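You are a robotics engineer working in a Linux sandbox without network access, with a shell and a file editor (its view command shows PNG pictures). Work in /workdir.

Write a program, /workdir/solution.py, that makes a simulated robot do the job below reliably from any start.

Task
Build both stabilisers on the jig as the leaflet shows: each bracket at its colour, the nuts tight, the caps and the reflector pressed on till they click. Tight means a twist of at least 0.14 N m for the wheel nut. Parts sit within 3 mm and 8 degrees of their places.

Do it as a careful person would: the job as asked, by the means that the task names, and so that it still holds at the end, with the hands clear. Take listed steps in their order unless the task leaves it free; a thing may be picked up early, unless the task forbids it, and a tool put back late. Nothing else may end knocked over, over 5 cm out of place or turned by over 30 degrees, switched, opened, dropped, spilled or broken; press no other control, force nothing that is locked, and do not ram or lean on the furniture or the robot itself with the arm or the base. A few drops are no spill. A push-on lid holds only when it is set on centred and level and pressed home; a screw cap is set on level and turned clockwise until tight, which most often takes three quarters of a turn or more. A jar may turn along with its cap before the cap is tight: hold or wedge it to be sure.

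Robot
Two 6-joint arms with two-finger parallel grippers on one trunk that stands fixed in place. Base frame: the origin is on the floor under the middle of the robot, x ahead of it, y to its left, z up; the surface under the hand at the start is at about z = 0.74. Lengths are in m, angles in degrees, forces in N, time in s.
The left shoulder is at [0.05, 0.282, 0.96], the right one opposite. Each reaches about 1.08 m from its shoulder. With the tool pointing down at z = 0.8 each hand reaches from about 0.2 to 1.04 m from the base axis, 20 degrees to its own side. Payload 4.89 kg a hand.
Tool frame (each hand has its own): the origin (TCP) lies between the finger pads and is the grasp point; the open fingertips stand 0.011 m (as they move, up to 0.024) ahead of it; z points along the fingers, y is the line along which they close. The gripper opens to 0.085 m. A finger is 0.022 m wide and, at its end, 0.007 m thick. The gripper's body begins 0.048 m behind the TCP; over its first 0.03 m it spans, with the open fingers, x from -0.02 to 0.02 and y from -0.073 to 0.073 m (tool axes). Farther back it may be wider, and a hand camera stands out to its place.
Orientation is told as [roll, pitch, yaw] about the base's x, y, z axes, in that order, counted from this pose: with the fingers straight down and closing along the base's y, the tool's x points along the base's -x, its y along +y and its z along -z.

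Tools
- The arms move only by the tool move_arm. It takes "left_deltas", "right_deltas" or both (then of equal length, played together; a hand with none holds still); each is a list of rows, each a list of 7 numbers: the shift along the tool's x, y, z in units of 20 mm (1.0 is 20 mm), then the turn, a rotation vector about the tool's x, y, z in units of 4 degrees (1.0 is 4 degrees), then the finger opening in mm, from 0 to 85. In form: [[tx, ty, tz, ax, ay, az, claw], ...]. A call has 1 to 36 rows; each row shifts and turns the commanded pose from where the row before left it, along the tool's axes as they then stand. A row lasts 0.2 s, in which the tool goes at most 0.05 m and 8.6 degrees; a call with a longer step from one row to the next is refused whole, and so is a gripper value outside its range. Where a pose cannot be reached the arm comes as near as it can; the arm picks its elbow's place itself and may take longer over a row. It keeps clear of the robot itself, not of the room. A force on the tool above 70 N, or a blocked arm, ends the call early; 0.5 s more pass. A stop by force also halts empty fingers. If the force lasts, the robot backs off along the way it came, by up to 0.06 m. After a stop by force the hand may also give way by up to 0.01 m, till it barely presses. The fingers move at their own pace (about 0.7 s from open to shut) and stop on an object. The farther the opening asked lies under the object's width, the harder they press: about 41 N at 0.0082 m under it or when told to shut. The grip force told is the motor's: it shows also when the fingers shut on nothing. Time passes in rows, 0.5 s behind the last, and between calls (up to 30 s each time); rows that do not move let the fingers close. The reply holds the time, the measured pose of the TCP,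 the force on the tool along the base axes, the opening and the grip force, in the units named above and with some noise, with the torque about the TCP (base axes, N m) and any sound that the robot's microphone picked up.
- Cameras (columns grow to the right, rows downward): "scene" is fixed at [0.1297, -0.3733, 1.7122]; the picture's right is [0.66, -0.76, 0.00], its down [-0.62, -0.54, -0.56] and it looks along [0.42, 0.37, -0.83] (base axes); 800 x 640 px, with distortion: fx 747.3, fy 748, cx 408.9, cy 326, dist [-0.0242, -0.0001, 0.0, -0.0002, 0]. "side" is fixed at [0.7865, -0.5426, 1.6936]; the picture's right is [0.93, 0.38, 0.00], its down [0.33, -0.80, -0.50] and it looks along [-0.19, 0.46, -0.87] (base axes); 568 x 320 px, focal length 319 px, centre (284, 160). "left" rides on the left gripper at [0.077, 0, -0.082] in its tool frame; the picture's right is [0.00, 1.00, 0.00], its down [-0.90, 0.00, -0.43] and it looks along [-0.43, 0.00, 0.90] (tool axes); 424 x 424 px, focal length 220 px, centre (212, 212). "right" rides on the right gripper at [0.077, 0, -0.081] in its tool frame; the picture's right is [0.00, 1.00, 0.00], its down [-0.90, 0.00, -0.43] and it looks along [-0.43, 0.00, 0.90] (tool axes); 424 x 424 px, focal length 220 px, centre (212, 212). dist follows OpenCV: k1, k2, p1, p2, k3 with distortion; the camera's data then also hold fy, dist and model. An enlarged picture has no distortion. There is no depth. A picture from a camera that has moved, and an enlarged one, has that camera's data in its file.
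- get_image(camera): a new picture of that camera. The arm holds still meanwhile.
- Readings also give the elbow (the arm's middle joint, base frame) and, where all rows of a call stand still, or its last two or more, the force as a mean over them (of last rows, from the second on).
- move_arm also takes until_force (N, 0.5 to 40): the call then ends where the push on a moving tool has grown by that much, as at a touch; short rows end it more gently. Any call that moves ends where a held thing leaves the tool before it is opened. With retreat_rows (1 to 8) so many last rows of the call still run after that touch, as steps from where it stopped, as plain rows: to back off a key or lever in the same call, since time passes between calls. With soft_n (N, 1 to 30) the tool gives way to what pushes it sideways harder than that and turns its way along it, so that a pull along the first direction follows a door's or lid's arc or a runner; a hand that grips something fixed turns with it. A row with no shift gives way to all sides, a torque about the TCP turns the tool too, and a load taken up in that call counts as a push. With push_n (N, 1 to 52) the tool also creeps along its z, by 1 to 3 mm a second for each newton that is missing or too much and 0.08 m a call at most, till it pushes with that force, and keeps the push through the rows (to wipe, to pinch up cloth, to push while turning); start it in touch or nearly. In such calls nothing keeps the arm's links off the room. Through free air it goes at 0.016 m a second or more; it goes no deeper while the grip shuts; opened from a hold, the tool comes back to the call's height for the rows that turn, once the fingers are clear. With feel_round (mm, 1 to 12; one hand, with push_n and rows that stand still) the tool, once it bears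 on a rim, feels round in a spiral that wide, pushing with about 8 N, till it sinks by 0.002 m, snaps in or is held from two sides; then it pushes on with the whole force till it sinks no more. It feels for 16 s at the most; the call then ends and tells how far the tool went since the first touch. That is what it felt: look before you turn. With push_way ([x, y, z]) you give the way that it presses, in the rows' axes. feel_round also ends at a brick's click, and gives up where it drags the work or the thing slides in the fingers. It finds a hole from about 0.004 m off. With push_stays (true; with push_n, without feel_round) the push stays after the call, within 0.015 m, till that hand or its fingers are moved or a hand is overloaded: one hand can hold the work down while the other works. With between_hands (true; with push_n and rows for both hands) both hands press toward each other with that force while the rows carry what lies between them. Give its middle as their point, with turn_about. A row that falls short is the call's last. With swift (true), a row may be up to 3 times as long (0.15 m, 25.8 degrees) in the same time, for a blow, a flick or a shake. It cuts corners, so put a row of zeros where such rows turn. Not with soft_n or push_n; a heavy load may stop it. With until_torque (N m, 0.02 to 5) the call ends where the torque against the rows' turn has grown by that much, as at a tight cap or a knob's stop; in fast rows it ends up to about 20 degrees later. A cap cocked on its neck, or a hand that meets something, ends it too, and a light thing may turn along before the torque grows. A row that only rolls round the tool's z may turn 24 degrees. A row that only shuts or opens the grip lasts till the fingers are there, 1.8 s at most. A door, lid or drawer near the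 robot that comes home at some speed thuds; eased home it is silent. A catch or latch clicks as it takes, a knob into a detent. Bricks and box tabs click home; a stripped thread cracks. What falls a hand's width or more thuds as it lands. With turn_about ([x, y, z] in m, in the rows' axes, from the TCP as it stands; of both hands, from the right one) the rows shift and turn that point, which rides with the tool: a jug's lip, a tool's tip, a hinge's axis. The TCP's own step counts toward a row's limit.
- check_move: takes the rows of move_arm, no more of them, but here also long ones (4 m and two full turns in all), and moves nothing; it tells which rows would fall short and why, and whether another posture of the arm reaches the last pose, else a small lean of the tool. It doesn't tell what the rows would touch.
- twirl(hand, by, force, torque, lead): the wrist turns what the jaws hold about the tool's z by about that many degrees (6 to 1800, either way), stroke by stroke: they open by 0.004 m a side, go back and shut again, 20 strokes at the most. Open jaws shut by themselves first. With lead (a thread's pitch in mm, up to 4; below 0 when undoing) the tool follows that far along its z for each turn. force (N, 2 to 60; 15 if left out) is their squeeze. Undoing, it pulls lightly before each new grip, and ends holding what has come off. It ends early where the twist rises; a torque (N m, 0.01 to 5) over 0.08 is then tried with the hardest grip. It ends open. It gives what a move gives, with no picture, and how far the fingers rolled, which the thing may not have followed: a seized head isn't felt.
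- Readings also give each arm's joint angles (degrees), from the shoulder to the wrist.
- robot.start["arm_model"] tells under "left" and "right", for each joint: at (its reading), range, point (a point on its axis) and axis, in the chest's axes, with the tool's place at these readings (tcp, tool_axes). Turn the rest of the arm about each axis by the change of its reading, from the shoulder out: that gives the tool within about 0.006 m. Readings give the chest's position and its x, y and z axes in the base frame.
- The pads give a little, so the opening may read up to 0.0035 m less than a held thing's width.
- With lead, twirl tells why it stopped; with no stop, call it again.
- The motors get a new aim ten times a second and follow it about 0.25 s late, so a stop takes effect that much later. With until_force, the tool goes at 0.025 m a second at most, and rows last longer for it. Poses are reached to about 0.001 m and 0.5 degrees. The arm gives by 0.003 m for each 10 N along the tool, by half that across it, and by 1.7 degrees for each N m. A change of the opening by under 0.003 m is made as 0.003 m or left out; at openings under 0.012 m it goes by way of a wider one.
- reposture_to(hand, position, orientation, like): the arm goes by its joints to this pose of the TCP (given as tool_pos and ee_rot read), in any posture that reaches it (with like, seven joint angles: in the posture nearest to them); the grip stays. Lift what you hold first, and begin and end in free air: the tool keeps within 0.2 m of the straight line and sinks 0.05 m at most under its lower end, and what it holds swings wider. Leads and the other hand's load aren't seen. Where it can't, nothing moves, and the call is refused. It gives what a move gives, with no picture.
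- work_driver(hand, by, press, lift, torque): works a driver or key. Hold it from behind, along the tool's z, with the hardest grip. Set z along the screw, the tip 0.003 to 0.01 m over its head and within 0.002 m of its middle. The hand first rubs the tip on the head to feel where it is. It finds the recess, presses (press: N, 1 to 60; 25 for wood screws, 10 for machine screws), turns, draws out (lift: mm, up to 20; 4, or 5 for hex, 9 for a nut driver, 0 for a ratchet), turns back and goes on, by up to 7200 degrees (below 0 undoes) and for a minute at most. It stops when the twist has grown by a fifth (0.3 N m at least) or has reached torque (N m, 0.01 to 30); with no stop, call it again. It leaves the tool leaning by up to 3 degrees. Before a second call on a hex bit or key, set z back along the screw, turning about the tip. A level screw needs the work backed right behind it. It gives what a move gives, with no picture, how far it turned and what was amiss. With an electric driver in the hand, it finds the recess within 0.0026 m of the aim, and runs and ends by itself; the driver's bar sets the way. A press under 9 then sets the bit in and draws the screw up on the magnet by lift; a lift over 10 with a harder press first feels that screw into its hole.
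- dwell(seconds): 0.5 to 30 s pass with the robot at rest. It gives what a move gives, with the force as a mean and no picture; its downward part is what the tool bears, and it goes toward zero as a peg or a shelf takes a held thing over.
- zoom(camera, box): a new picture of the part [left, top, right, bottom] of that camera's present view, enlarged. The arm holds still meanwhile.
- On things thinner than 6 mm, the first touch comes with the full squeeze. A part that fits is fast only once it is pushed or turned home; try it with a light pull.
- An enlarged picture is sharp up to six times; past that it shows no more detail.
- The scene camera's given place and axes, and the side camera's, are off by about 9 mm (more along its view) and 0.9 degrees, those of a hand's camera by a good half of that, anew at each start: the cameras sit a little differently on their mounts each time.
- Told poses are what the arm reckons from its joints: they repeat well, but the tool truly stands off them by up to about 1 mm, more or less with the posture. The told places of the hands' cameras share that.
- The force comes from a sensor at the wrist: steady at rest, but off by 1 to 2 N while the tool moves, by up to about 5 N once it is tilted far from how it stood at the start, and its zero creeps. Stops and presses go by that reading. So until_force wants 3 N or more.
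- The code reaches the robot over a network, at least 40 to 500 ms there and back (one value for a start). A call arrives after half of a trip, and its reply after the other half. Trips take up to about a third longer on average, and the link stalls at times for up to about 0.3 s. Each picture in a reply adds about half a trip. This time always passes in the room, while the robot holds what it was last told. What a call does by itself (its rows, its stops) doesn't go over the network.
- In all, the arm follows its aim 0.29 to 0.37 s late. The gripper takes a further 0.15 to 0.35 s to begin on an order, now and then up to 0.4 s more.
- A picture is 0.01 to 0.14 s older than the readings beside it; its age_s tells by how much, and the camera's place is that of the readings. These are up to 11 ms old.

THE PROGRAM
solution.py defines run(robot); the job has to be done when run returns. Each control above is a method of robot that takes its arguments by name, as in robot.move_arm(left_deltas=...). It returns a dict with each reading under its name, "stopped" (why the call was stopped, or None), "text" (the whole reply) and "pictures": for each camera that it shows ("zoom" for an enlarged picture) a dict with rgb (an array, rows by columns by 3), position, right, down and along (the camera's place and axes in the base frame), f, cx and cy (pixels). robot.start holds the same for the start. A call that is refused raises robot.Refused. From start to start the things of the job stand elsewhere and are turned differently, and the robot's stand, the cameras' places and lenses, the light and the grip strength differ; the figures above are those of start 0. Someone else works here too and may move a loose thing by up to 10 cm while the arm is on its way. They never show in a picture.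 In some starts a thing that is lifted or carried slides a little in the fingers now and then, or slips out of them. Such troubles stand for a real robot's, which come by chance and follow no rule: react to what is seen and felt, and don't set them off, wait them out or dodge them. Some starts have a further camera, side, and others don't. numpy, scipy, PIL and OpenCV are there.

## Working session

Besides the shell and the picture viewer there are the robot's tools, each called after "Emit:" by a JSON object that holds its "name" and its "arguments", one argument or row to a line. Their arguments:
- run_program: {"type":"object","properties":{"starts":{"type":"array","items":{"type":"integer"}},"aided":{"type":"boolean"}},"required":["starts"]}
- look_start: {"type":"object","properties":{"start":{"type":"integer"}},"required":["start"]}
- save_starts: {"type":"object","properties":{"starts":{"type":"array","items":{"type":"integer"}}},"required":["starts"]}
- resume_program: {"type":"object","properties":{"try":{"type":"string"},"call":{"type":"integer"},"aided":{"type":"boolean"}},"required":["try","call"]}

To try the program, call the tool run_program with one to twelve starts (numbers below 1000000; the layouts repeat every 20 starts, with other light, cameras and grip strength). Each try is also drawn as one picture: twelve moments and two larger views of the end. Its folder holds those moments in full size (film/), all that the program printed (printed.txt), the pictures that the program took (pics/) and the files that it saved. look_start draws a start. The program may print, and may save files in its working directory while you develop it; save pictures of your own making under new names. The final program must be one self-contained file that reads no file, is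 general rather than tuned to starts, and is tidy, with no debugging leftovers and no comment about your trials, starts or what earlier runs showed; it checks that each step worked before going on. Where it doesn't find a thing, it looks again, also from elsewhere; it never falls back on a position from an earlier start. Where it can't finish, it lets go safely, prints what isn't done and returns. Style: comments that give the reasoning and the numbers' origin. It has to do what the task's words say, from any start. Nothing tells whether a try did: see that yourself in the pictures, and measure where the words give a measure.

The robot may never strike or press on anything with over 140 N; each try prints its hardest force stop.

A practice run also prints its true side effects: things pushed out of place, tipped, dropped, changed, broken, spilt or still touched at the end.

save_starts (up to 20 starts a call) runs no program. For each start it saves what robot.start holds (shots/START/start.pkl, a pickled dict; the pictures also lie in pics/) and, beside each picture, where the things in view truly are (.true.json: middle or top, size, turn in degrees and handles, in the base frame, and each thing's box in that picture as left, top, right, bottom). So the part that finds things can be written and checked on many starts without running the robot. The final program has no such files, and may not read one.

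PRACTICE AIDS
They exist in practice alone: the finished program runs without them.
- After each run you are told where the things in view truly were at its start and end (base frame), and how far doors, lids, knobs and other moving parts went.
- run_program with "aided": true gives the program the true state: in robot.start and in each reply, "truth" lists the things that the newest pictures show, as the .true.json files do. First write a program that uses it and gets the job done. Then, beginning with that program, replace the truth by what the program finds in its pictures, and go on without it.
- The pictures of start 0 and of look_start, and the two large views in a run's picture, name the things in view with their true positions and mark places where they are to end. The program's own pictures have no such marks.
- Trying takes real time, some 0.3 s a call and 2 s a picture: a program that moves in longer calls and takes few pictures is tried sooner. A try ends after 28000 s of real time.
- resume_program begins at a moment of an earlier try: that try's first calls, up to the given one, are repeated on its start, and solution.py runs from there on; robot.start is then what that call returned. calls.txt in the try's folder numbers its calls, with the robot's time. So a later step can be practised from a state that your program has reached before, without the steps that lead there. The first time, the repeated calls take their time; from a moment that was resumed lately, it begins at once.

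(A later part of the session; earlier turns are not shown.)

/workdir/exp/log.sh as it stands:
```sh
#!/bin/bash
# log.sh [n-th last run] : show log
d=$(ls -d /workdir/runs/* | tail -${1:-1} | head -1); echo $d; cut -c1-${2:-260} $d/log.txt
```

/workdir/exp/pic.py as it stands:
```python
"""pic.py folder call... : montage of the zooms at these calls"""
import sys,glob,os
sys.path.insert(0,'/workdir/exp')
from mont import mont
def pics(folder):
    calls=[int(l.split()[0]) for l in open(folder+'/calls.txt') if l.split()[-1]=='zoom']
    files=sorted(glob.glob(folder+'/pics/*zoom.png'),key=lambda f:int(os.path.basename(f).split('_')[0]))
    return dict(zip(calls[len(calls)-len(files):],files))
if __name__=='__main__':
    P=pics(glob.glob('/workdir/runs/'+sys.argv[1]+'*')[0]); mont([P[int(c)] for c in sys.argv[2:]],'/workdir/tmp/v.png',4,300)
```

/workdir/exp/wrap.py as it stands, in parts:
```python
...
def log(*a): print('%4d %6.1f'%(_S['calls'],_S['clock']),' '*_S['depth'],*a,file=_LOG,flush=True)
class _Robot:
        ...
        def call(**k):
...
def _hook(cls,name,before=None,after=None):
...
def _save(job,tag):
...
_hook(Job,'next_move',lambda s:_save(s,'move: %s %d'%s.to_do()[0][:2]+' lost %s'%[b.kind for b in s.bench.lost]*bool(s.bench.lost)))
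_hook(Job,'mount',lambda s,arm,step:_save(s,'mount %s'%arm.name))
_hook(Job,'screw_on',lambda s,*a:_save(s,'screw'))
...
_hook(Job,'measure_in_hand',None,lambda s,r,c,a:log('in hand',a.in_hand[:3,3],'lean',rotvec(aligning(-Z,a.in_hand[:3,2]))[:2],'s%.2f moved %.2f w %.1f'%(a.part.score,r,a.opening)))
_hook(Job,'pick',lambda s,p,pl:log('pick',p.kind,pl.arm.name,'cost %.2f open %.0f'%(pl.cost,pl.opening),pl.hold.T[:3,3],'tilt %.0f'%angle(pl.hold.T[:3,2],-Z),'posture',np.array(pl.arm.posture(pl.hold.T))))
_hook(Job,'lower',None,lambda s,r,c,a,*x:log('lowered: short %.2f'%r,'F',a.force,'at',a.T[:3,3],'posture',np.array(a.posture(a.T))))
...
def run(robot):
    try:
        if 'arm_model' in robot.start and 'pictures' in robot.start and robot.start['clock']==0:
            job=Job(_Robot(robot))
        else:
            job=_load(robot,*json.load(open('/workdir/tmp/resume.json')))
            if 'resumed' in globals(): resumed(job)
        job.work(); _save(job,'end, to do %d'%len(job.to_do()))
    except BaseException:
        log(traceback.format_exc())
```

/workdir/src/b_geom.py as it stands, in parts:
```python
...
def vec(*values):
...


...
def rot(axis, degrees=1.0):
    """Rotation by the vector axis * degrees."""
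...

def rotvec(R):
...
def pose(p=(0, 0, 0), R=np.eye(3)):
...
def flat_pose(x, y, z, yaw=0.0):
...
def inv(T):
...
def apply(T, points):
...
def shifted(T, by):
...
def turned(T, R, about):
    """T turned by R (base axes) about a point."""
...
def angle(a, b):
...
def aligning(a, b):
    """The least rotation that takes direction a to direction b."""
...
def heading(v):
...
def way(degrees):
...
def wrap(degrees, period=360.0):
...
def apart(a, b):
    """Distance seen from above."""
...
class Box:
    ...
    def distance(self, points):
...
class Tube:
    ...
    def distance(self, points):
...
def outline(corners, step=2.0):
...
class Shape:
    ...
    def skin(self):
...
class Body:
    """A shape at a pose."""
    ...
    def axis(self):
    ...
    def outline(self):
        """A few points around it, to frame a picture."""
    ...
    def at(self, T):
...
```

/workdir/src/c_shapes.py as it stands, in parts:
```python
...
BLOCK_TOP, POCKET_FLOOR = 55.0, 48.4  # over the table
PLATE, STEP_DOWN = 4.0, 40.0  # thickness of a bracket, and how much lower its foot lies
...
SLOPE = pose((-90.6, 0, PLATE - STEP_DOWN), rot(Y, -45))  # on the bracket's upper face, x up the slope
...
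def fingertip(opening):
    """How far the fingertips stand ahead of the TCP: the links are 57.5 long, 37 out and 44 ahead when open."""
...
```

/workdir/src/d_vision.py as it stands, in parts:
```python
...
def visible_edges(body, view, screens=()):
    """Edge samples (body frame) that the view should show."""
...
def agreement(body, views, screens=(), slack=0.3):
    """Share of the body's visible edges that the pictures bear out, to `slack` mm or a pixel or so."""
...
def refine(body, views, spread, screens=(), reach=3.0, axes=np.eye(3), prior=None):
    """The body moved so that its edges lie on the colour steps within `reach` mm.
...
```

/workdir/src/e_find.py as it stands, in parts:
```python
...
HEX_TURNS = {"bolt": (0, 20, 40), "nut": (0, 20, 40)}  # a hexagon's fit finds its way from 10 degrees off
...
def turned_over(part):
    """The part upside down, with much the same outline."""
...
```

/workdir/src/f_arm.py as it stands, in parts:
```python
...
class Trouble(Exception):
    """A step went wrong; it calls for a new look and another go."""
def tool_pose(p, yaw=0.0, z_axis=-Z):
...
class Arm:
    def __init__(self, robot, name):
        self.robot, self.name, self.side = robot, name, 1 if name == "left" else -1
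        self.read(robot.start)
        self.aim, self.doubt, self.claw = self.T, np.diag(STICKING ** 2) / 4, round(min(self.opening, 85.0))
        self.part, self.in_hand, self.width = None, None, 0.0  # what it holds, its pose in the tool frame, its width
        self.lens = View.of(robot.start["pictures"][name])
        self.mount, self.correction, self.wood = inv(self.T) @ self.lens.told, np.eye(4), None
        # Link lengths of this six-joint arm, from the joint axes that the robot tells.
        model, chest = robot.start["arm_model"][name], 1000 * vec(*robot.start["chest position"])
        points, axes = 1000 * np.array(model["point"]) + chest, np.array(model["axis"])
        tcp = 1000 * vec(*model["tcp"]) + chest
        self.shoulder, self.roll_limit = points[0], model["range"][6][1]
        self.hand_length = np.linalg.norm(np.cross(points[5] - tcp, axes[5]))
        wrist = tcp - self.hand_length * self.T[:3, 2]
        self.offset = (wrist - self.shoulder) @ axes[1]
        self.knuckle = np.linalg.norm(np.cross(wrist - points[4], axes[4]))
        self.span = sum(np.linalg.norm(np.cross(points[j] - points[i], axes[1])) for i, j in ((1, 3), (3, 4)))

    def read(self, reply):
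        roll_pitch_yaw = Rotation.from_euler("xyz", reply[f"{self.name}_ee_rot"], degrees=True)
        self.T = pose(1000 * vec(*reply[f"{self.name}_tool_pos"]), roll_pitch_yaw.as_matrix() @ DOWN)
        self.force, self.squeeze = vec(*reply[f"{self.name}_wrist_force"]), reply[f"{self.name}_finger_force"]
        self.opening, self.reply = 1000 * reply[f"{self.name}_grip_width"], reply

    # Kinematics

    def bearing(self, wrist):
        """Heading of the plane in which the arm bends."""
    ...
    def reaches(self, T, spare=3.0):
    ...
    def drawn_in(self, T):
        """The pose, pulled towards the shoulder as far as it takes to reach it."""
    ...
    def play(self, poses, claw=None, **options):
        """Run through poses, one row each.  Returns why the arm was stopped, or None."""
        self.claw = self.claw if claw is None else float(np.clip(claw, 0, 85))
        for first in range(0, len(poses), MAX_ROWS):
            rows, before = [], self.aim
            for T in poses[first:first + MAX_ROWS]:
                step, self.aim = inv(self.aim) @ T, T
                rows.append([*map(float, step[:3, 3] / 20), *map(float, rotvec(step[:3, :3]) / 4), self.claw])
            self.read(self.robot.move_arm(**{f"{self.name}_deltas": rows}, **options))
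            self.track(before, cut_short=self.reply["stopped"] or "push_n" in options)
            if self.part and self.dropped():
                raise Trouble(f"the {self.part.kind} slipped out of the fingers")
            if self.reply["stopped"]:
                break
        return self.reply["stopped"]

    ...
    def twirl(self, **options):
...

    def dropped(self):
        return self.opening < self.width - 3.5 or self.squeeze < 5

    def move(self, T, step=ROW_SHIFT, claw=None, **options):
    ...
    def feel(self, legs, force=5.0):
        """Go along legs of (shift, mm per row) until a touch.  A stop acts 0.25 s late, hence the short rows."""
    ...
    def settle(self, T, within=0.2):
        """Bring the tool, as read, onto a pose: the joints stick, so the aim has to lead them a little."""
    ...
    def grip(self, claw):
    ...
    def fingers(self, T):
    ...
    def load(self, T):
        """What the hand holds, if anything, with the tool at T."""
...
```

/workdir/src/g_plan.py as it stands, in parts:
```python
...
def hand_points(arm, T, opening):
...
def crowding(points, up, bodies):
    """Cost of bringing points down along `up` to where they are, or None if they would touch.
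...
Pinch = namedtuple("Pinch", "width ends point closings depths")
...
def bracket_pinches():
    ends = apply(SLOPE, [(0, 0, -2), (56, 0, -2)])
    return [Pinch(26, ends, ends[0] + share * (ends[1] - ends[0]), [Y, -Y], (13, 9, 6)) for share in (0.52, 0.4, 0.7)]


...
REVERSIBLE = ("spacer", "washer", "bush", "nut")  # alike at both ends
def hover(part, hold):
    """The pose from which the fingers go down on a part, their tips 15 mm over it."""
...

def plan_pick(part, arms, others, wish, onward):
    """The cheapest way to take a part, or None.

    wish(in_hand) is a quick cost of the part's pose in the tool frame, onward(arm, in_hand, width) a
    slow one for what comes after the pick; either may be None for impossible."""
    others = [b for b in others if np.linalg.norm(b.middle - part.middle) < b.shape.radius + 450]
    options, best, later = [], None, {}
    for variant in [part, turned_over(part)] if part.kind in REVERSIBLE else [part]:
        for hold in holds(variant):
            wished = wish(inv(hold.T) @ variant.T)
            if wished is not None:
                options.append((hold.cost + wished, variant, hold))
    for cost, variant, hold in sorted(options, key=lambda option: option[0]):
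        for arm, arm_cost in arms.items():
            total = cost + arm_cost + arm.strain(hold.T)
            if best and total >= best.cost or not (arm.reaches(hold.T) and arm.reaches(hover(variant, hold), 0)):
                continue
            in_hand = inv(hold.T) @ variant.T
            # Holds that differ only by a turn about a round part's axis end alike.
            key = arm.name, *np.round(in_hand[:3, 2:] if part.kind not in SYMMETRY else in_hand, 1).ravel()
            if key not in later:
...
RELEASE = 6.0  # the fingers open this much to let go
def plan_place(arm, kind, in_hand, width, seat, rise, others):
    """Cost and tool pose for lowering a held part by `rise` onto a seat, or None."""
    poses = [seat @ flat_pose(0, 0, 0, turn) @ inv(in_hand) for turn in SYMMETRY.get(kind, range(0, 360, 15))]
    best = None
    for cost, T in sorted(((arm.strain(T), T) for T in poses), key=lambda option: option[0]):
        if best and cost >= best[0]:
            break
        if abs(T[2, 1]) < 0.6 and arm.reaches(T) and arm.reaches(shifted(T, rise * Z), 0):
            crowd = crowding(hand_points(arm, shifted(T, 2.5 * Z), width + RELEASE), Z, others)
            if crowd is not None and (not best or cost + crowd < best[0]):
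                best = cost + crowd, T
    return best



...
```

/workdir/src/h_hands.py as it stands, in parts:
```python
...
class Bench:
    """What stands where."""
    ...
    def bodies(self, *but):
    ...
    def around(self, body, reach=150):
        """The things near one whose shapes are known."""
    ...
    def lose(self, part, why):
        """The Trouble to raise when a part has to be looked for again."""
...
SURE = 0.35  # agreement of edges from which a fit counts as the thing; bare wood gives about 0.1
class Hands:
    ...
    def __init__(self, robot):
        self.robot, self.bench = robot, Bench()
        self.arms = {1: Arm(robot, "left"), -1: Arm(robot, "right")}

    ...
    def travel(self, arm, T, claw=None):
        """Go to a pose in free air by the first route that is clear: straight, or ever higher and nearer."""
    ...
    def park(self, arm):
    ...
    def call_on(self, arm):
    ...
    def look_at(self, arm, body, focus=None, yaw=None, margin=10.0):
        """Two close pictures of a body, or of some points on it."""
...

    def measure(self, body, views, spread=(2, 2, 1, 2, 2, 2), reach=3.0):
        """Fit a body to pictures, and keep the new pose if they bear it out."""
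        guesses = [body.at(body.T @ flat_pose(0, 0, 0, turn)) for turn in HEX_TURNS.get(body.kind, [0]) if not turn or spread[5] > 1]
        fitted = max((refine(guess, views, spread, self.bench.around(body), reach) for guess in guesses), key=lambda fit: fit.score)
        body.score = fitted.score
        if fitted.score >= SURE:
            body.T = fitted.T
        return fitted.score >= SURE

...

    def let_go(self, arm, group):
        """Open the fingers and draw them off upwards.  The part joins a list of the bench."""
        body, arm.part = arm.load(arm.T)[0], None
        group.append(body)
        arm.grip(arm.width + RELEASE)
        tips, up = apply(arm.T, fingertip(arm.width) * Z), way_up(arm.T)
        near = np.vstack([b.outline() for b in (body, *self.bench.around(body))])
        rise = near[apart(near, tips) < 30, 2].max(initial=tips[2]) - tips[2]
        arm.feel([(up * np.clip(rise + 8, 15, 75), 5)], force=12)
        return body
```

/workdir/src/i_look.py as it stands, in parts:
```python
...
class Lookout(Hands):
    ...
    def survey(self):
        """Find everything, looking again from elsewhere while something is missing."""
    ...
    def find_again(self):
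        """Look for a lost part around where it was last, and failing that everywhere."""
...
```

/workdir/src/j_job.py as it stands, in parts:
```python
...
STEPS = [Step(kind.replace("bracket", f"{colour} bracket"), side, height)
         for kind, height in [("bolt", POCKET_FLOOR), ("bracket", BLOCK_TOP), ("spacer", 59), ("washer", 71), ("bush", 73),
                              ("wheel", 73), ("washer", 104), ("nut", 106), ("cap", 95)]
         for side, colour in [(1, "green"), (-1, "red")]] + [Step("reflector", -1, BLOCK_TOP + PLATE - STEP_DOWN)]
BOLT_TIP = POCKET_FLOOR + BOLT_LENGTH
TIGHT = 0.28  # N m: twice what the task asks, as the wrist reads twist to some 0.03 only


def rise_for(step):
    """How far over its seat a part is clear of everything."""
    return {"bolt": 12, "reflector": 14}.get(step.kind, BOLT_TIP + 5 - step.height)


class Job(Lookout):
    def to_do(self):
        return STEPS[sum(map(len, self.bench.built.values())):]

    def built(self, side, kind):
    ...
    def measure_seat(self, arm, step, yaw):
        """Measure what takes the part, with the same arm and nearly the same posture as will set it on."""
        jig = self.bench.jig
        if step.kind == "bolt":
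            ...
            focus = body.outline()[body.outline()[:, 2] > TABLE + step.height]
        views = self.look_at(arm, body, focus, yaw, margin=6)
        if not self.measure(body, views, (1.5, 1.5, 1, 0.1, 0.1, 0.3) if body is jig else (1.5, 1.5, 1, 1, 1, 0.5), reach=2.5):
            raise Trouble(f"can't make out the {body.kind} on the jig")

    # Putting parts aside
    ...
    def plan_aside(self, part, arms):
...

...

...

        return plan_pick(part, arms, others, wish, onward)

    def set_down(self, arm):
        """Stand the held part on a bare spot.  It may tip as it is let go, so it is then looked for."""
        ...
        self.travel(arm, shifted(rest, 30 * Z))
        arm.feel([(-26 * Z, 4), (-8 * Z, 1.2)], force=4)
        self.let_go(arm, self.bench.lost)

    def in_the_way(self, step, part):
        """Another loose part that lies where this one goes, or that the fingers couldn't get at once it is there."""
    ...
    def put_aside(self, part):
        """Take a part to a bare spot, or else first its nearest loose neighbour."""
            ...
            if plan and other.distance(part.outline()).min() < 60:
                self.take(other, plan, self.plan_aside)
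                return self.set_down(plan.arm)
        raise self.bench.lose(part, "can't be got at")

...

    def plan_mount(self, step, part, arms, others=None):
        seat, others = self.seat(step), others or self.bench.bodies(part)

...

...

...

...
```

```bash
cd /workdir
python3 - <<'E'
p='/workdir/src/f_arm.py'; s=open(p).read()
s=s.replace('''        self.read(robot.start)
''','''        self.heard = ""
        self.read(robot.start)
''')
s=s.replace('''        self.opening, self.reply = 1000 * reply[f"{self.name}_grip_width"], reply
''','''        self.opening, self.reply = 1000 * reply[f"{self.name}_grip_width"], reply
        self.heard += str(reply.get("heard", ""))
''')
s=s.replace('''            self.read(self.robot.move_arm(**{f"{self.name}_deltas": rows}, **options))
''','''            try:
                self.read(self.robot.move_arm(**{f"{self.name}_deltas": rows}, **options))
            except self.robot.Refused as refusal:
                self.aim = before
                raise Trouble(f"a move was refused: {refusal}")
''')
s=s.replace('''    def dropped(self):''','''    def clicked(self):
        """Whether a part has been heard to snap home, and not to pop off since."""
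        return max(self.heard.rfind("snap"), self.heard.rfind("click")) > self.heard.rfind("pop")

    def dropped(self):''')
open(p,'w').write(s)

p='/workdir/src/g_plan.py'; s=open(p).read()
s=s.replace('''    return [Pinch(26, ends, ends[0] + share * (ends[1] - ends[0]), [Y, -Y], (13, 9, 6)) for share in (0.52, 0.4, 0.7)]
''','''    points, normal = [ends[0] + share * (ends[1] - ends[0]) for share in (0.52, 0.4, 0.7)], SLOPE[:3, 2]
    by_faces = Pinch(PLATE, (points[0] - 13 * Y, points[0] + 13 * Y), points[0], [normal, -normal], (8, 4))  # when on its side
    return [Pinch(26, ends, point, [Y, -Y], (13, 9, 6)) for point in points] + [by_faces]
''')
s=s.replace('''def plan_pick(part, arms, others, wish, onward):
    """The cheapest way to take a part, or None.
''','''def plan_pick(part, arms, others, failed, wish, onward):
    """The cheapest way to take a part, or None.  Tool poses like those that have failed cost more.
''')
s=s.replace('''                options.append((hold.cost + wished, variant, hold))
''','''                alike = sum(apart(T[:3, 3], hold.T[:3, 3]) < 15 and abs(T[:3, 1] @ hold.T[:3, 1]) > 0.8 for T in failed)
                options.append((hold.cost + wished + 1.5 * alike, variant, hold))
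''')
s=s.replace('''            crowd = crowding(hand_points(arm, shifted(T, 2.5 * Z), width + RELEASE), Z, others)
''','''            # A part may be let go 2.5 mm over its seat, where the fingers land on something first.
            crowd = crowding(np.vstack([hand_points(arm, shifted(T, 2.5 * Z), width + play) for play in (0, RELEASE)]), Z, others)
''')
open(p,'w').write(s)

p='/workdir/src/h_hands.py'; s=open(p).read()
s=s.replace('''        self.robot, self.bench = robot, Bench()
''','''        self.robot, self.bench, self.failed = robot, Bench(), []
''')
i=s.index("    def measure(self"); j=s.index("    def let_go(")
s=s[:i]+'''    def measure(self, body, views, spread, reach=3.0):
        """Fit a body to pictures, more widely if need be, and keep the new pose if they bear it out."""
        guesses = [body.at(body.T @ flat_pose(0, 0, 0, turn)) for turn in HEX_TURNS.get(body.kind, [0]) if not turn or spread[5] > 1]
        best, screens = Body(body.kind, body.T), self.bench.around(body)
        for wider, guess in itertools.product((1, 2.5), guesses):
            if wider == 1 or best.score < 0.55:
                fit = refine(guess, views, wider * vec(*spread), screens, wider * reach)
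                best = fit if fit.score > best.score + 0.02 * wider ** 2 else best
        body.T, body.score = best.T if best.score >= SURE else body.T, best.score
        return best.score >= SURE

    def measure_in_hand(self, arm):
        """See how the held part sits, and return by how much that has changed.

        One picture says little of depth, so a part is taken to sit still, or else to have slid down or
        swung between the pads, and only then to be anywhere."""
        def change(fit):
            return np.linalg.norm(fit.middle - held.middle) + np.linalg.norm(rotvec(fit.T[:3, :3].T @ held.T[:3, :3])) / 3

        def picture(margin):
            view = arm.picture(arm.load(arm.T)[0].outline(), margin)
            view.screens = [arm.fingers(arm.T)]
            return [view]

        views, held, axes = picture(8), arm.load(arm.T)[0], arm.T[:3, :3]
        best = refine(held, views, (0.8, 1, 0.5, 0.5, 1, 1.5), reach=2.0, axes=axes)
        if change(best) > 1.0:
            slid = refine(best, views, (0.8, 0.7, 2.5, 1, 5, 3), reach=2.0, axes=axes, prior=held.T)
            best = slid if slid.score > best.score - 0.03 else best
        if best.score < max(0.45, 0.8 * arm.part.score):
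            views, pivot = picture(10 + 0.5 * held.shape.radius), apply(arm.T, (fingertip(arm.width) - 8) * Z)
            guesses = [held.at(shifted(turned(held.T, rot(axes[:, 1], swing), pivot), axes @ (x, 0, z)))
                       for swing in range(-60, 61, 6) for x in (0, -3, 3, -6, 6) for z in (0, 3, 6, 10, 14)]
            for guess in sorted(guesses, key=lambda body: -agreement(body, views, slack=1.2))[:10]:
                fit = refine(guess, views, (2, 0.7, 2.5, 1.5, 6, 5), reach=3.0, axes=axes)
                best = fit if fit.score > best.score + 0.04 else best
        if best.score < SURE:
            raise Trouble(f"can't make out the {held.kind} in the fingers")
        arm.in_hand, arm.part.score = inv(arm.T) @ best.T, best.score
        return change(best)

    def grasp(self, part, plan):
        arm, hold, above = plan.arm, plan.hold, hover(part, plan.hold)
        self.travel(arm, above, claw=plan.opening)
        # A last look, as someone may have moved the part meanwhile.
        view = arm.picture(part.outline(), 8)
        again = refine(part, [view], (1.5, 1.5, 0.3, 0.5, 0.5, 1), self.bench.around(part))
        hidden = len(visible_edges(part, view, self.bench.around(part))) < 25
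        self.failed.append(hold.T)
        if not hidden and (again.score < 0.5 * part.score or np.linalg.norm(again.middle - part.middle) > 1.5):
            raise self.bench.lose(part, "is no longer where it was")
        down = hold.T[:3, 3] - above[:3, 3]
        if arm.feel([(down + 4 * hold.up, 5), (-4 * hold.up, 1.3)]) and (arm.T[:3, 3] - hold.T[:3, 3]) @ hold.up > 2.0:
            arm.move(above, 10)
            raise self.bench.lose(part, "or something beside it was in the fingers' way")
        # 5 mm under the width presses with some 25 N, 9 mm with the full 41 N.
        arm.grip(hold.width - (5 if part.kind == "reflector" else 9))
        if abs(arm.opening - hold.width) > 2.5:
            arm.grip(plan.opening)
            arm.move(above, 10)
            raise self.bench.lose(part, "didn't come between the fingers")
        self.bench.loose.remove(part)
        arm.part, arm.in_hand, arm.width = plan.part.at(plan.part.T), inv(arm.T) @ plan.part.T, hold.width
        arm.in_hand[1, 3] = (inv(hold.T) @ plan.part.T)[1, 3]  # the fingers have centred it

    def lift(self, arm):
        if arm.feel([(10 * Z, 3), (25 * Z, 5)], force=15):
            part = self.let_go(arm, self.bench.lost)
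            raise Trouble(f"the {part.kind} is caught")
        self.failed.pop()
        self.measure_in_hand(arm)

'''+s[j:]
open(p,'w').write(s)

p='/workdir/src/j_job.py'; s=open(p).read()
s=s.replace('''def rise_for(step):
    """How far over its seat a part is clear of everything."""
    return {"bolt": 12, "reflector": 14}.get(step.kind, BOLT_TIP + 5 - step.height)
''','''PECKS = [(0, 0), (1.2, 0), (-1.2, 0), (0, 1.2), (0, -1.2), (2.4, 0), (-2.4, 0)]  # the camera is least sure along the tool's x


def rise_for(step):
    """How far over its seat a part is clear of everything."""
    return {"bolt": 12, "reflector": 13}.get(step.kind, BOLT_TIP + 5 - step.height)


def mouth_for(step):
    """How far over its seat a part meets the close fit: pocket, hole, bush, boss, or else the bolt's tip."""
    return {"bolt": BLOCK_TOP - POCKET_FLOOR, "reflector": 7, "wheel": 31, "cap": 8}.get(step.kind, BOLT_TIP - step.height)


def slack_for(step):
    """How far over its seat a part may stop and yet be on.  A nut meets the thread 3 to 4 mm down the bolt."""
    return {"bolt": 2.5, "nut": 10.8, "reflector": 4.5}.get(step.kind, 4.0)


def centred_nut(in_hand, slack):
    """The wrist can only turn a nut that lies on the tool's axis."""
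    return angle(in_hand[:3, 2], -Z) < 3 * slack and abs(in_hand[0, 3]) < slack
''').replace("0.03 only\n\n\nPECKS","0.03 only\nPECKS")
s=s.replace('''        return STEPS[sum(map(len, self.bench.built.values())):]
''','''        return [step for i, step in enumerate(STEPS) if i // 2 >= len(self.bench.built[step.side])]
''')
s=s.replace('''        views = self.look_at(arm, body, focus, yaw, margin=6)
        if not self.measure(body, views, (1.5, 1.5, 1, 0.1, 0.1, 0.3) if body is jig else (1.5, 1.5, 1, 1, 1, 0.5), reach=2.5):
            raise Trouble(f"can't make out the {body.kind} on the jig")
''','''        views = self.look_at(arm, body, focus, yaw, margin=8)
        if not self.measure(body, views, (1.5, 1.5, 1, 0.1, 0.1, 0.3) if body is jig else (1.5, 1.5, 1, 1, 1, 0.5), reach=2.5):
            if body is not jig:  # something may have knocked it: see to the topmost part
                top = self.bench.built[step.side][-1]
                if not self.measure(top, self.look_at(arm, top), (2, 2, 2, 3, 3, 3)):
                    raise self.bench.lose(top, "has come off its seat")
            raise Trouble(f"can't make out the {body.kind} under the next part")
''')
s=s.replace("return plan_pick(part, arms, others, wish, onward)","return plan_pick(part, arms, others, self.failed, wish, onward)")
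s=s.replace('''        arm.feel([(-26 * Z, 4), (-8 * Z, 1.2)], force=4)
''','''        arm.feel([(-26 * Z, 4), (-8 * Z, 1.2), (-40 * Z, 2.5)], force=4)
''')
s=s.replace('''                self.take(other, plan, self.plan_aside)
''','''                self.take(other, plan, self.plan_aside)
                self.lift(plan.arm)
''')
i=s.index("    def plan_mount(")
s=s[:i]+'''    def plan_mount(self, step, part, arms, ignoring=()):
        seat, others = self.seat(step), self.bench.bodies(part, *ignoring)

        def wish(in_hand):
            lean = angle(in_hand[:3, 2], -Z)
            return lean / 12 if (centred_nut(in_hand, 1) if step.kind == "nut" else lean < 35) else None

        def onward(arm, in_hand, width):
            placed = plan_place(arm, part.kind, in_hand, width, seat, rise_for(step), others)
            return placed and placed[0]

        return plan_pick(part, arms, others, self.failed, wish, onward)

    def take(self, part, plan, planner):
        """Look closely at a part, plan again with what that shows, and grip it."""
        self.call_on(plan.arm)
        views = self.look_at(plan.arm, part, yaw=heading(plan.hold.T[:3, 1]) - 90)
        if not self.measure(part, views, (3, 3, 2, 4, 4, 6), reach=4.0):
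            raise self.bench.lose(part, "is no longer where it was")
        plan = planner(part, {plan.arm: 0.0})
        if not plan:
            raise Trouble(f"no way to take the {part.kind} as it lies")
        self.grasp(part, plan)

    def sits(self, part, step, slack=2.5):
        """Whether a part is on its seat, or up to `slack` over it."""
        off = inv(self.seat(step)) @ (turned_over(part) if part.kind in REVERSIBLE and part.axis[2] < 0 else part).T
        askew = abs(heading(off[:3, 0])) if "bracket" in part.kind else 0
        return apart(off[:3, 3], 0 * Z) < 2.5 and -2.5 < off[2, 3] < slack and max(angle(off[:3, 2], Z), 2 * askew) < 7

    def advance(self, step):
        """Mount the handiest part for a step, or else do what has to come first."""
        arms, seat = {arm: 0.0 if arm.side == step.side else 0.6 for arm in self.arms.values()}, self.seat(step)[:3, 3]
        parts = sorted((p for p in self.bench.loose if p.kind == step.kind), key=lambda p: apart(p.middle, seat))
        if not parts:
            self.survey()
            raise Trouble(f"a {step.kind} was missing")
        if step.kind != "nut" and self.sits(parts[0], step):  # it has slid home by itself
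            self.bench.loose.remove(parts[0])
            self.bench.built[step.side].append(parts[0])
            self.call_on(self.arms[step.side])
            return self.finish(self.arms[step.side], step, parts[0])
        plans = [(plan.cost + apart(part.middle, seat) / 200, part, plan) for part in parts for plan in [self.plan_mount(step, part, arms)] if plan]
        _, part, plan = min(plans, key=lambda option: option[0], default=(0, parts[0], None))
        blocker = self.in_the_way(step, part)
        if not plan and not blocker:
            # Either a neighbour crowds the fingers, or the part has to be stood up or brought within reach.
            crowded = self.plan_mount(step, part, arms, ignoring=self.bench.loose)
            rest = [other for other in self.bench.loose if other is not part]
            blocker = min(rest, key=lambda other: other.distance(np.vstack([part.outline(), seat])).min()) if crowded else part
        if blocker:
            return self.put_aside(blocker)
        arm, threaded = plan.arm, step.kind == "nut" and self.sits(part, step, slack_for(step))
        self.call_on(arm)
        seated = self.tool_at_seat(step, arm, inv(plan.hold.T) @ plan.part.T, plan.hold.width, part)
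        self.measure_seat(arm, step, heading(seated[:3, 1]) - 90)
        self.take(part, plan, functools.partial(self.plan_mount, step))
        if not threaded:
            self.lift(arm)
            self.put_on(arm, step)
        if step.kind == "nut":
            self.screw_on(arm)
        seat = self.seat(step)
        part = self.let_go(arm, self.bench.built[step.side])
        part.T = pose(seat[:3, 3], aligning(part.axis, Z) @ part.T[:3, :3])
        self.finish(arm, step, part)

    def tool_at_seat(self, step, arm, in_hand, width, *but):
        placed = plan_place(arm, step.kind, in_hand, width, self.seat(step), rise_for(step), self.bench.bodies(*but))
        if not placed or step.kind == "nut" and not centred_nut(in_hand, 2.5):
            raise Trouble(f"the {step.kind} sits too askew in the fingers")
        return placed[1]

    def lower(self, arm, step, seated):
        """Lower the held part by feel from just over its seat's mouth.  Returns how far over the seat it stopped."""
        mouth = mouth_for(step)
        if not arm.feel([(shifted(seated, (mouth + 3) * Z)[:3, 3] - arm.aim[:3, 3], 3)]):
            arm.settle(shifted(seated, (mouth + 3) * Z))
            stopped = arm.feel([(-7 * Z, 1.2), (-max(mouth - 7, 0) * Z, 4), (-5.5 * Z, 1)])
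            if stopped and step.kind == "bolt" and arm.T[2, 3] - seated[2, 3] > slack_for(step):
                arm.feel([(-11 * Z, 1)], force=14)  # the pocket's chamfers guide a firmer push
        return arm.T[2, 3] - seated[2, 3]

    def put_on(self, arm, step):
        """Bring the held part over its seat and set it on, trying a little to each side if it catches."""
        for _ in range(2):
            for _ in range(3):
                self.travel(arm, arm.drawn_in(shifted(self.tool_at_seat(step, arm, arm.in_hand, arm.width), (rise_for(step) + 7) * Z)))
                if self.measure_in_hand(arm) < 1.5:
                    break
            seated = self.tool_at_seat(step, arm, arm.in_hand, arm.width)
            arm.move(shifted(seated, rise_for(step) * Z), 4)
            arm.heard = ""
            for peck in PECKS:
                short = self.lower(arm, step, shifted(seated, rot(Z, heading(seated[:3, 1]) - 90) @ (*peck, 0)))
                if short < slack_for(step):
                    return
                if abs(short - mouth_for(step)) > 4:  # it caught elsewhere
                    break
                arm.feel([((mouth_for(step) + 3.5 - short) * Z, 2)], force=15)
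            arm.feel([((seated[2, 3] + rise_for(step) + 5 - arm.T[2, 3]) * Z, 5)], force=15)
        raise Trouble(f"the {step.kind} won't go on")

    def screw_on(self, arm):
        """Run the nut down the M10 thread: six turns, of which a call makes about three."""
        for _ in range(5):
            arm.twirl(by=1440, force=15, lead=1.5, torque=TIGHT)
            if arm.reply["stopped"]:
                break
        if "twist" not in (arm.reply["stopped"] or ""):
            self.let_go(arm, self.bench.lost)
            raise Trouble("the nut didn't come tight")

    def press_home(self, arm, part):
        """Press with the shut fingertips till it clicks.  Fingers that still gripped it might pull it off again."""
        top = apply(part.T, part.shape.skin[:, 2].max() * Z)
        yaws = [heading(arm.T[:3, 1]) - 90 + turn for turn in (0, 30, -30, 60, -60, 90, -90)]
        poses = [tool_pose(top + fingertip(0) * Z, yaw, rot(way(arm.bearing(top) + 90), -lean) @ -Z) for lean in (0, 6, 12) for yaw in yaws]
        for T in poses:
            if arm.reaches(T) and crowding(hand_points(arm, T, 0), Z, self.bench.bodies(part)) is not None:
                self.travel(arm, arm.drawn_in(shifted(T, 30 * Z)))
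                arm.grip(0)
                arm.move(shifted(T, 12 * Z), 10)
                if arm.feel([(-7 * Z, 3), (-9 * Z, 1.2)]):
                    for force in (20, 32, 42, 51):  # push fits take up to 45 N
                        if not arm.clicked():
                            arm.play([arm.aim] * 8, push_n=force, push_way=[*map(float, -arm.aim[2, :3])])
                arm.move(shifted(T, 20 * Z), 8)
                break
        if not arm.clicked():
            raise self.bench.lose(part, "didn't click")

    def finish(self, arm, step, part):
        if step.kind in ("cap", "reflector"):
            self.press_home(arm, part)
        views = self.look_at(arm, part, yaw=heading(arm.T[:3, 1]) - 90)
        if not (self.measure(part, views, (1.5, 1.5, 2, 2, 2, 3)) and self.sits(part, step)):
            raise self.bench.lose(part, "isn't on its seat")

    def next_move(self):
        holder = next((arm for arm in self.arms.values() if arm.part), None)
        if holder and holder.dropped():
            self.let_go(holder, self.bench.lost)
        elif holder:
            self.set_down(holder)
        elif not self.bench.jig:
            self.survey()
        elif self.bench.lost:
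            self.find_again()
        else:
            self.advance(self.to_do()[0])

    def work(self):
        """Make move after move, until all is built or too many in a row have brought nothing."""
        fewest, idle = len(STEPS), 0
        while self.to_do() and idle < 30:
            try:
                self.next_move()
            except Trouble as trouble:
                print(f"Setback: {trouble}.")
            fewest, idle = min(fewest, len(self.to_do())), 0 if len(self.to_do()) < fewest else idle + 1

    def withdraw(self):
        for arm in sorted(self.arms.values(), key=lambda arm: -arm.T[0, 3]):
            try:
                if arm.part:
                    self.set_down(arm)
                self.park(arm)
            except Trouble as trouble:
                print(f"The {arm.name} hand stays where it is: {trouble}.")


def run(robot):
    job = Job(robot)
    job.work()
    job.withdraw()
    left = [f"{'left' if step.side > 0 else 'right'} {step.kind}" for step in job.to_do()]
    print(f"Not done: {', '.join(left)}." if left else "Both stabilisers are built.")
'''
open(p,'w').write(s)
p='/workdir/exp/wrap.py'; s=open(p).read()
s=s.replace("_hook(Job,'mount',lambda s,arm,step:_save(s,'mount %s'%arm.name))","_hook(Job,'put_on',lambda s,arm,step:_save(s,'put on %s'%arm.name))")
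s=s.replace("_hook(Job,'pick',","_hook(Job,'grasp',").replace("job.work(); _save(job,'end, to do %d'%len(job.to_do()))","job.work(); job.withdraw(); _save(job,'end, to do %d'%len(job.to_do())); print('TO DO',len(job.to_do()))")
s=s.replace("        log(traceback.format_exc())","        log(traceback.format_exc()); print('CRASH')")
open(p,'w').write(s)
E
echo '["/workdir/runs/018_start9",659]' > tmp/resume.json
python3 build.py exp/wrap.py
```

```text
2078 lines
```

Emit:
{"name": "resume_program", "arguments": {
  "try": "018_start9",
  "call": 659
}}

```text
start 9: the program ran to its end; ended at 1366 s after 106 calls; force stops 0; side effects: none; picture: runs/019_start9/film.png
truly, at the start (base frame, m): wheel bolt middle [0.459, 0.175, 0.785], turned -108.0 degrees; green-banded bracket middle [0.695, 0.288, 0.77], turned -172.0 degrees; thick spacer middle [0.463, 0.038, 0.746], turned -6.0 degrees; wheel washer middle [0.49, 0.27, 0.759], turned -108.0 degrees; brass bush middle [0.584, 0.197, 0.755], turned 96.0 degrees; stabiliser wheel middle [0.84, 0.341, 0.755], turned -117.0 degrees; wheel washer middle [0.409, 0.191, 0.759], turned -108.0 degrees; wheel bolt middle [0.624, -0.175, 0.785], turned -91.0 degrees; red-banded bracket middle [0.734, -0.227, 0.77], turned 17.0 degrees; thick spacer middle [0.686, -0.001, 0.754], turned 85.0 degrees; wheel washer middle [0.623, -0.275, 0.759], turned -91.0 degrees; brass bush middle [0.426, -0.23, 0.755], turned -54.0 degrees; stabiliser wheel middle [0.88, -0.341, 0.755], turned 67.0 degrees; wheel washer middle [0.572, -0.174, 0.759], turned -91.0 degrees; wheel nut middle [0.425, 0.239, 0.763], turned -108.0 degrees; hub cap middle [0.439, 0.316, 0.764], turned 65.0 degrees
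truly, at the end (base frame, m): wheel bolt middle [0.744, 0.115, 0.824], turned -95.0 degrees; green-banded bracket middle [0.674, 0.115, 0.778], turned -90.0 degrees; stabiliser wheel middle [0.745, 0.116, 0.829], turned -143.0 degrees; wheel washer middle [0.744, 0.116, 0.846], turned -105.0 degrees; wheel bolt middle [0.745, -0.035, 0.824], turned -95.0 degrees; red-banded bracket middle [0.674, -0.035, 0.778], turned -90.0 degrees; wheel washer middle [0.745, -0.035, 0.846], turned -71.0 degrees; stabiliser wheel middle [0.745, -0.035, 0.829], turned 91.0 degrees; wheel nut middle [0.744, 0.115, 0.852], turned -134.0 degrees; hub cap middle [0.745, 0.116, 0.85], turned 41.0 degrees; wheel nut middle [0.745, -0.035, 0.852], turned -101.0 degrees; hub cap middle [0.745, -0.035, 0.85], turned -91.0 degrees; round reflector middle [0.635, -0.035, 0.762], turned 80.0 degrees; stabiliser parts board middle [0.457, 0.255, 0.752], turned -108.0 degrees; bald rubber block middle [0.645, -0.52, 0.78], turned -180.0 degrees; cap nut middle [0.685, -0.639, 0.875], turned -90.0 degrees
TO DO 0
```

```bash
cd /workdir && bash exp/log.sh 1 200 | grep -v "settle\|> move_arm {'until" | head -70
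```

```text
/workdir/runs/019_start9
 659    0.0  == move: cap 1  [cp 659] cpu 1 real 727
 664 1210.7  measure wheel [745.42 115.85 813.66] ax[ 0.17 -0.2 ] s0.75 moved [-0.16  0.41  0.01] 
 668 1215.3  measure cap [439.63 316.59 749.66] ax[0.22 0.33] s0.78 moved [ 0.36  0.39 -0.24] 
 668 1215.3  pick cap left cost 0.00 open 49 [439.82 316.5  776.54] tilt 0 posture [88.44  3.76]
 674 1225.7  in hand [ 0.3  -0.02 26.9 ] lean [0.23 0.17] s0.76 moved 0.28 w 38.8
 674 1225.7  == put on left  [cp 674] cpu 3 real 744
 676 1230.0  in hand [ 0.28 -0.06 26.95] lean [0.3  0.25] s0.67 moved 0.10 w 38.8
 682 1239.6  lowered: short 1.08 F [-0.1 -0.4  1.5] at [745.7 116.1 863.7] posture [164.09  -1.17]
 684 1243.1  == press  [cp 684] cpu 3 real 762
 689 1252.8    > move_arm {'push_n': 20, 'push_way': [-0.0002769907307586352, 0.0002926793675466556, 0.9999999188074578]} |  [] [745.5 114.8 888.4] F [-2.1, -0.8, 19.2] M [0.09, -0.04, 0.03] 0.0 -1.1
 690 1255.2    > move_arm {'push_n': 32, 'push_way': [-0.00026416092291028367, 0.00029596952976957335, 0.9999999213105186]} |  ['heard: snap'] [745.  114.7 887.2] F [-6.9, -0.1, 33.2] M [0.09, 0.07, 0
 695 1259.7  measure cap [745.5  116.13 835.69] ax[ 0.11 -0.01] s0.79 moved [0.19 0.37 0.02] 
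 695 1259.7  == move: cap -1  [cp 695] cpu 4 real 792
 700 1269.8  measure wheel [745.69 -35.01 814.02] ax[-0.04 -0.38] s0.71 moved [ 1.52  0.79 -0.41] 
 704 1275.2  measure cap [ 376.05 -185.52  739.92] ax[-0.04  0.15] s0.82 moved [ 0.13 -0.29 -0.16] 
 704 1275.2  pick cap right cost 0.00 open 49 [ 376.14 -185.5   766.77] tilt 0 posture [85.63 -7.26]
 710 1284.7  in hand [ 0.75 -0.06 26.71] lean [-0.02  0.58] s0.66 moved 0.43 w 38.1
 710 1284.7  == put on right  [cp 710] cpu 5 real 811
 712 1288.4  in hand [ 0.66 -0.05 26.86] lean [-0.04  0.65] s0.73 moved 0.22 w 38.1
 718 1298.0  lowered: short 0.82 F [-0.8 -1.1  1.8] at [746.3 -34.6 863.7] posture [127.29  -4.31]
 720 1301.5  == press  [cp 720] cpu 6 real 835
 725 1310.4    > move_arm {'push_n': 20, 'push_way': [0.00017845665410324391, 0.0006183122498684771, 0.9999997929215707]} |  ['heard: snap'] [745.  -35.1 887.3] F [-3.7, -2.9, 19.9] M [0.17, 0.01, 0.0
 730 1314.8  measure cap [745.58 -35.44 835.95] ax[-0.25  0.01] s0.82 moved [ 0.09 -0.45 -0.07] 
 730 1314.8  == move: reflector -1  [cp 730] cpu 6 real 857
 734 1319.7  measure red bracket [744.72 -34.61 795.41] ax[-0.21  0.11] s0.86 yaw -0.4 moved [0.16 0.56 0.19] 
 738 1323.8  measure reflector [ 572.06 -289.17  756.56] ax[-2.21  0.86] s0.67 moved [ 0.22 -1.1  -0.14] 
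 738 1323.8  pick reflector right cost 0.13 open 42 [ 572.26 -288.38  775.27] tilt 2 posture [232.3  -42.81]
 744 1333.2  in hand [-0.3  -0.3  18.49] lean [0.07 0.18] s0.57 moved 0.59 w 31.6
 744 1333.2  == put on right  [cp 744] cpu 9 real 874
 746 1336.5  in hand [-0.3  -0.33 18.63] lean [0.07 0.46] s0.65 moved 0.24 w 31.6
 752 1346.3  lowered: short 1.26 F [-0.1 -1.2  2.2] at [634.6 -34.1 779.5] posture [234.34 -23.36]
 754 1349.9  == press  [cp 754] cpu 10 real 894
 759 1358.5    > move_arm {'push_n': 20, 'push_way': [0.00031711456713378976, 0.0003001074662537876, 0.9999999046869255]} |  ['heard: snap'] [634.6 -34.2 793.8] F [-5.4, -3.8, 20.7] M [0.12, 0.08, -0.
 764 1362.7  measure reflector [634.53 -34.78 760.25] ax[-0.12  0.77] s0.66 moved [-0.12 -0.74  0.64] 
 765 1365.9  == end, to do 0  [cp 765] cpu 11 real 917
```

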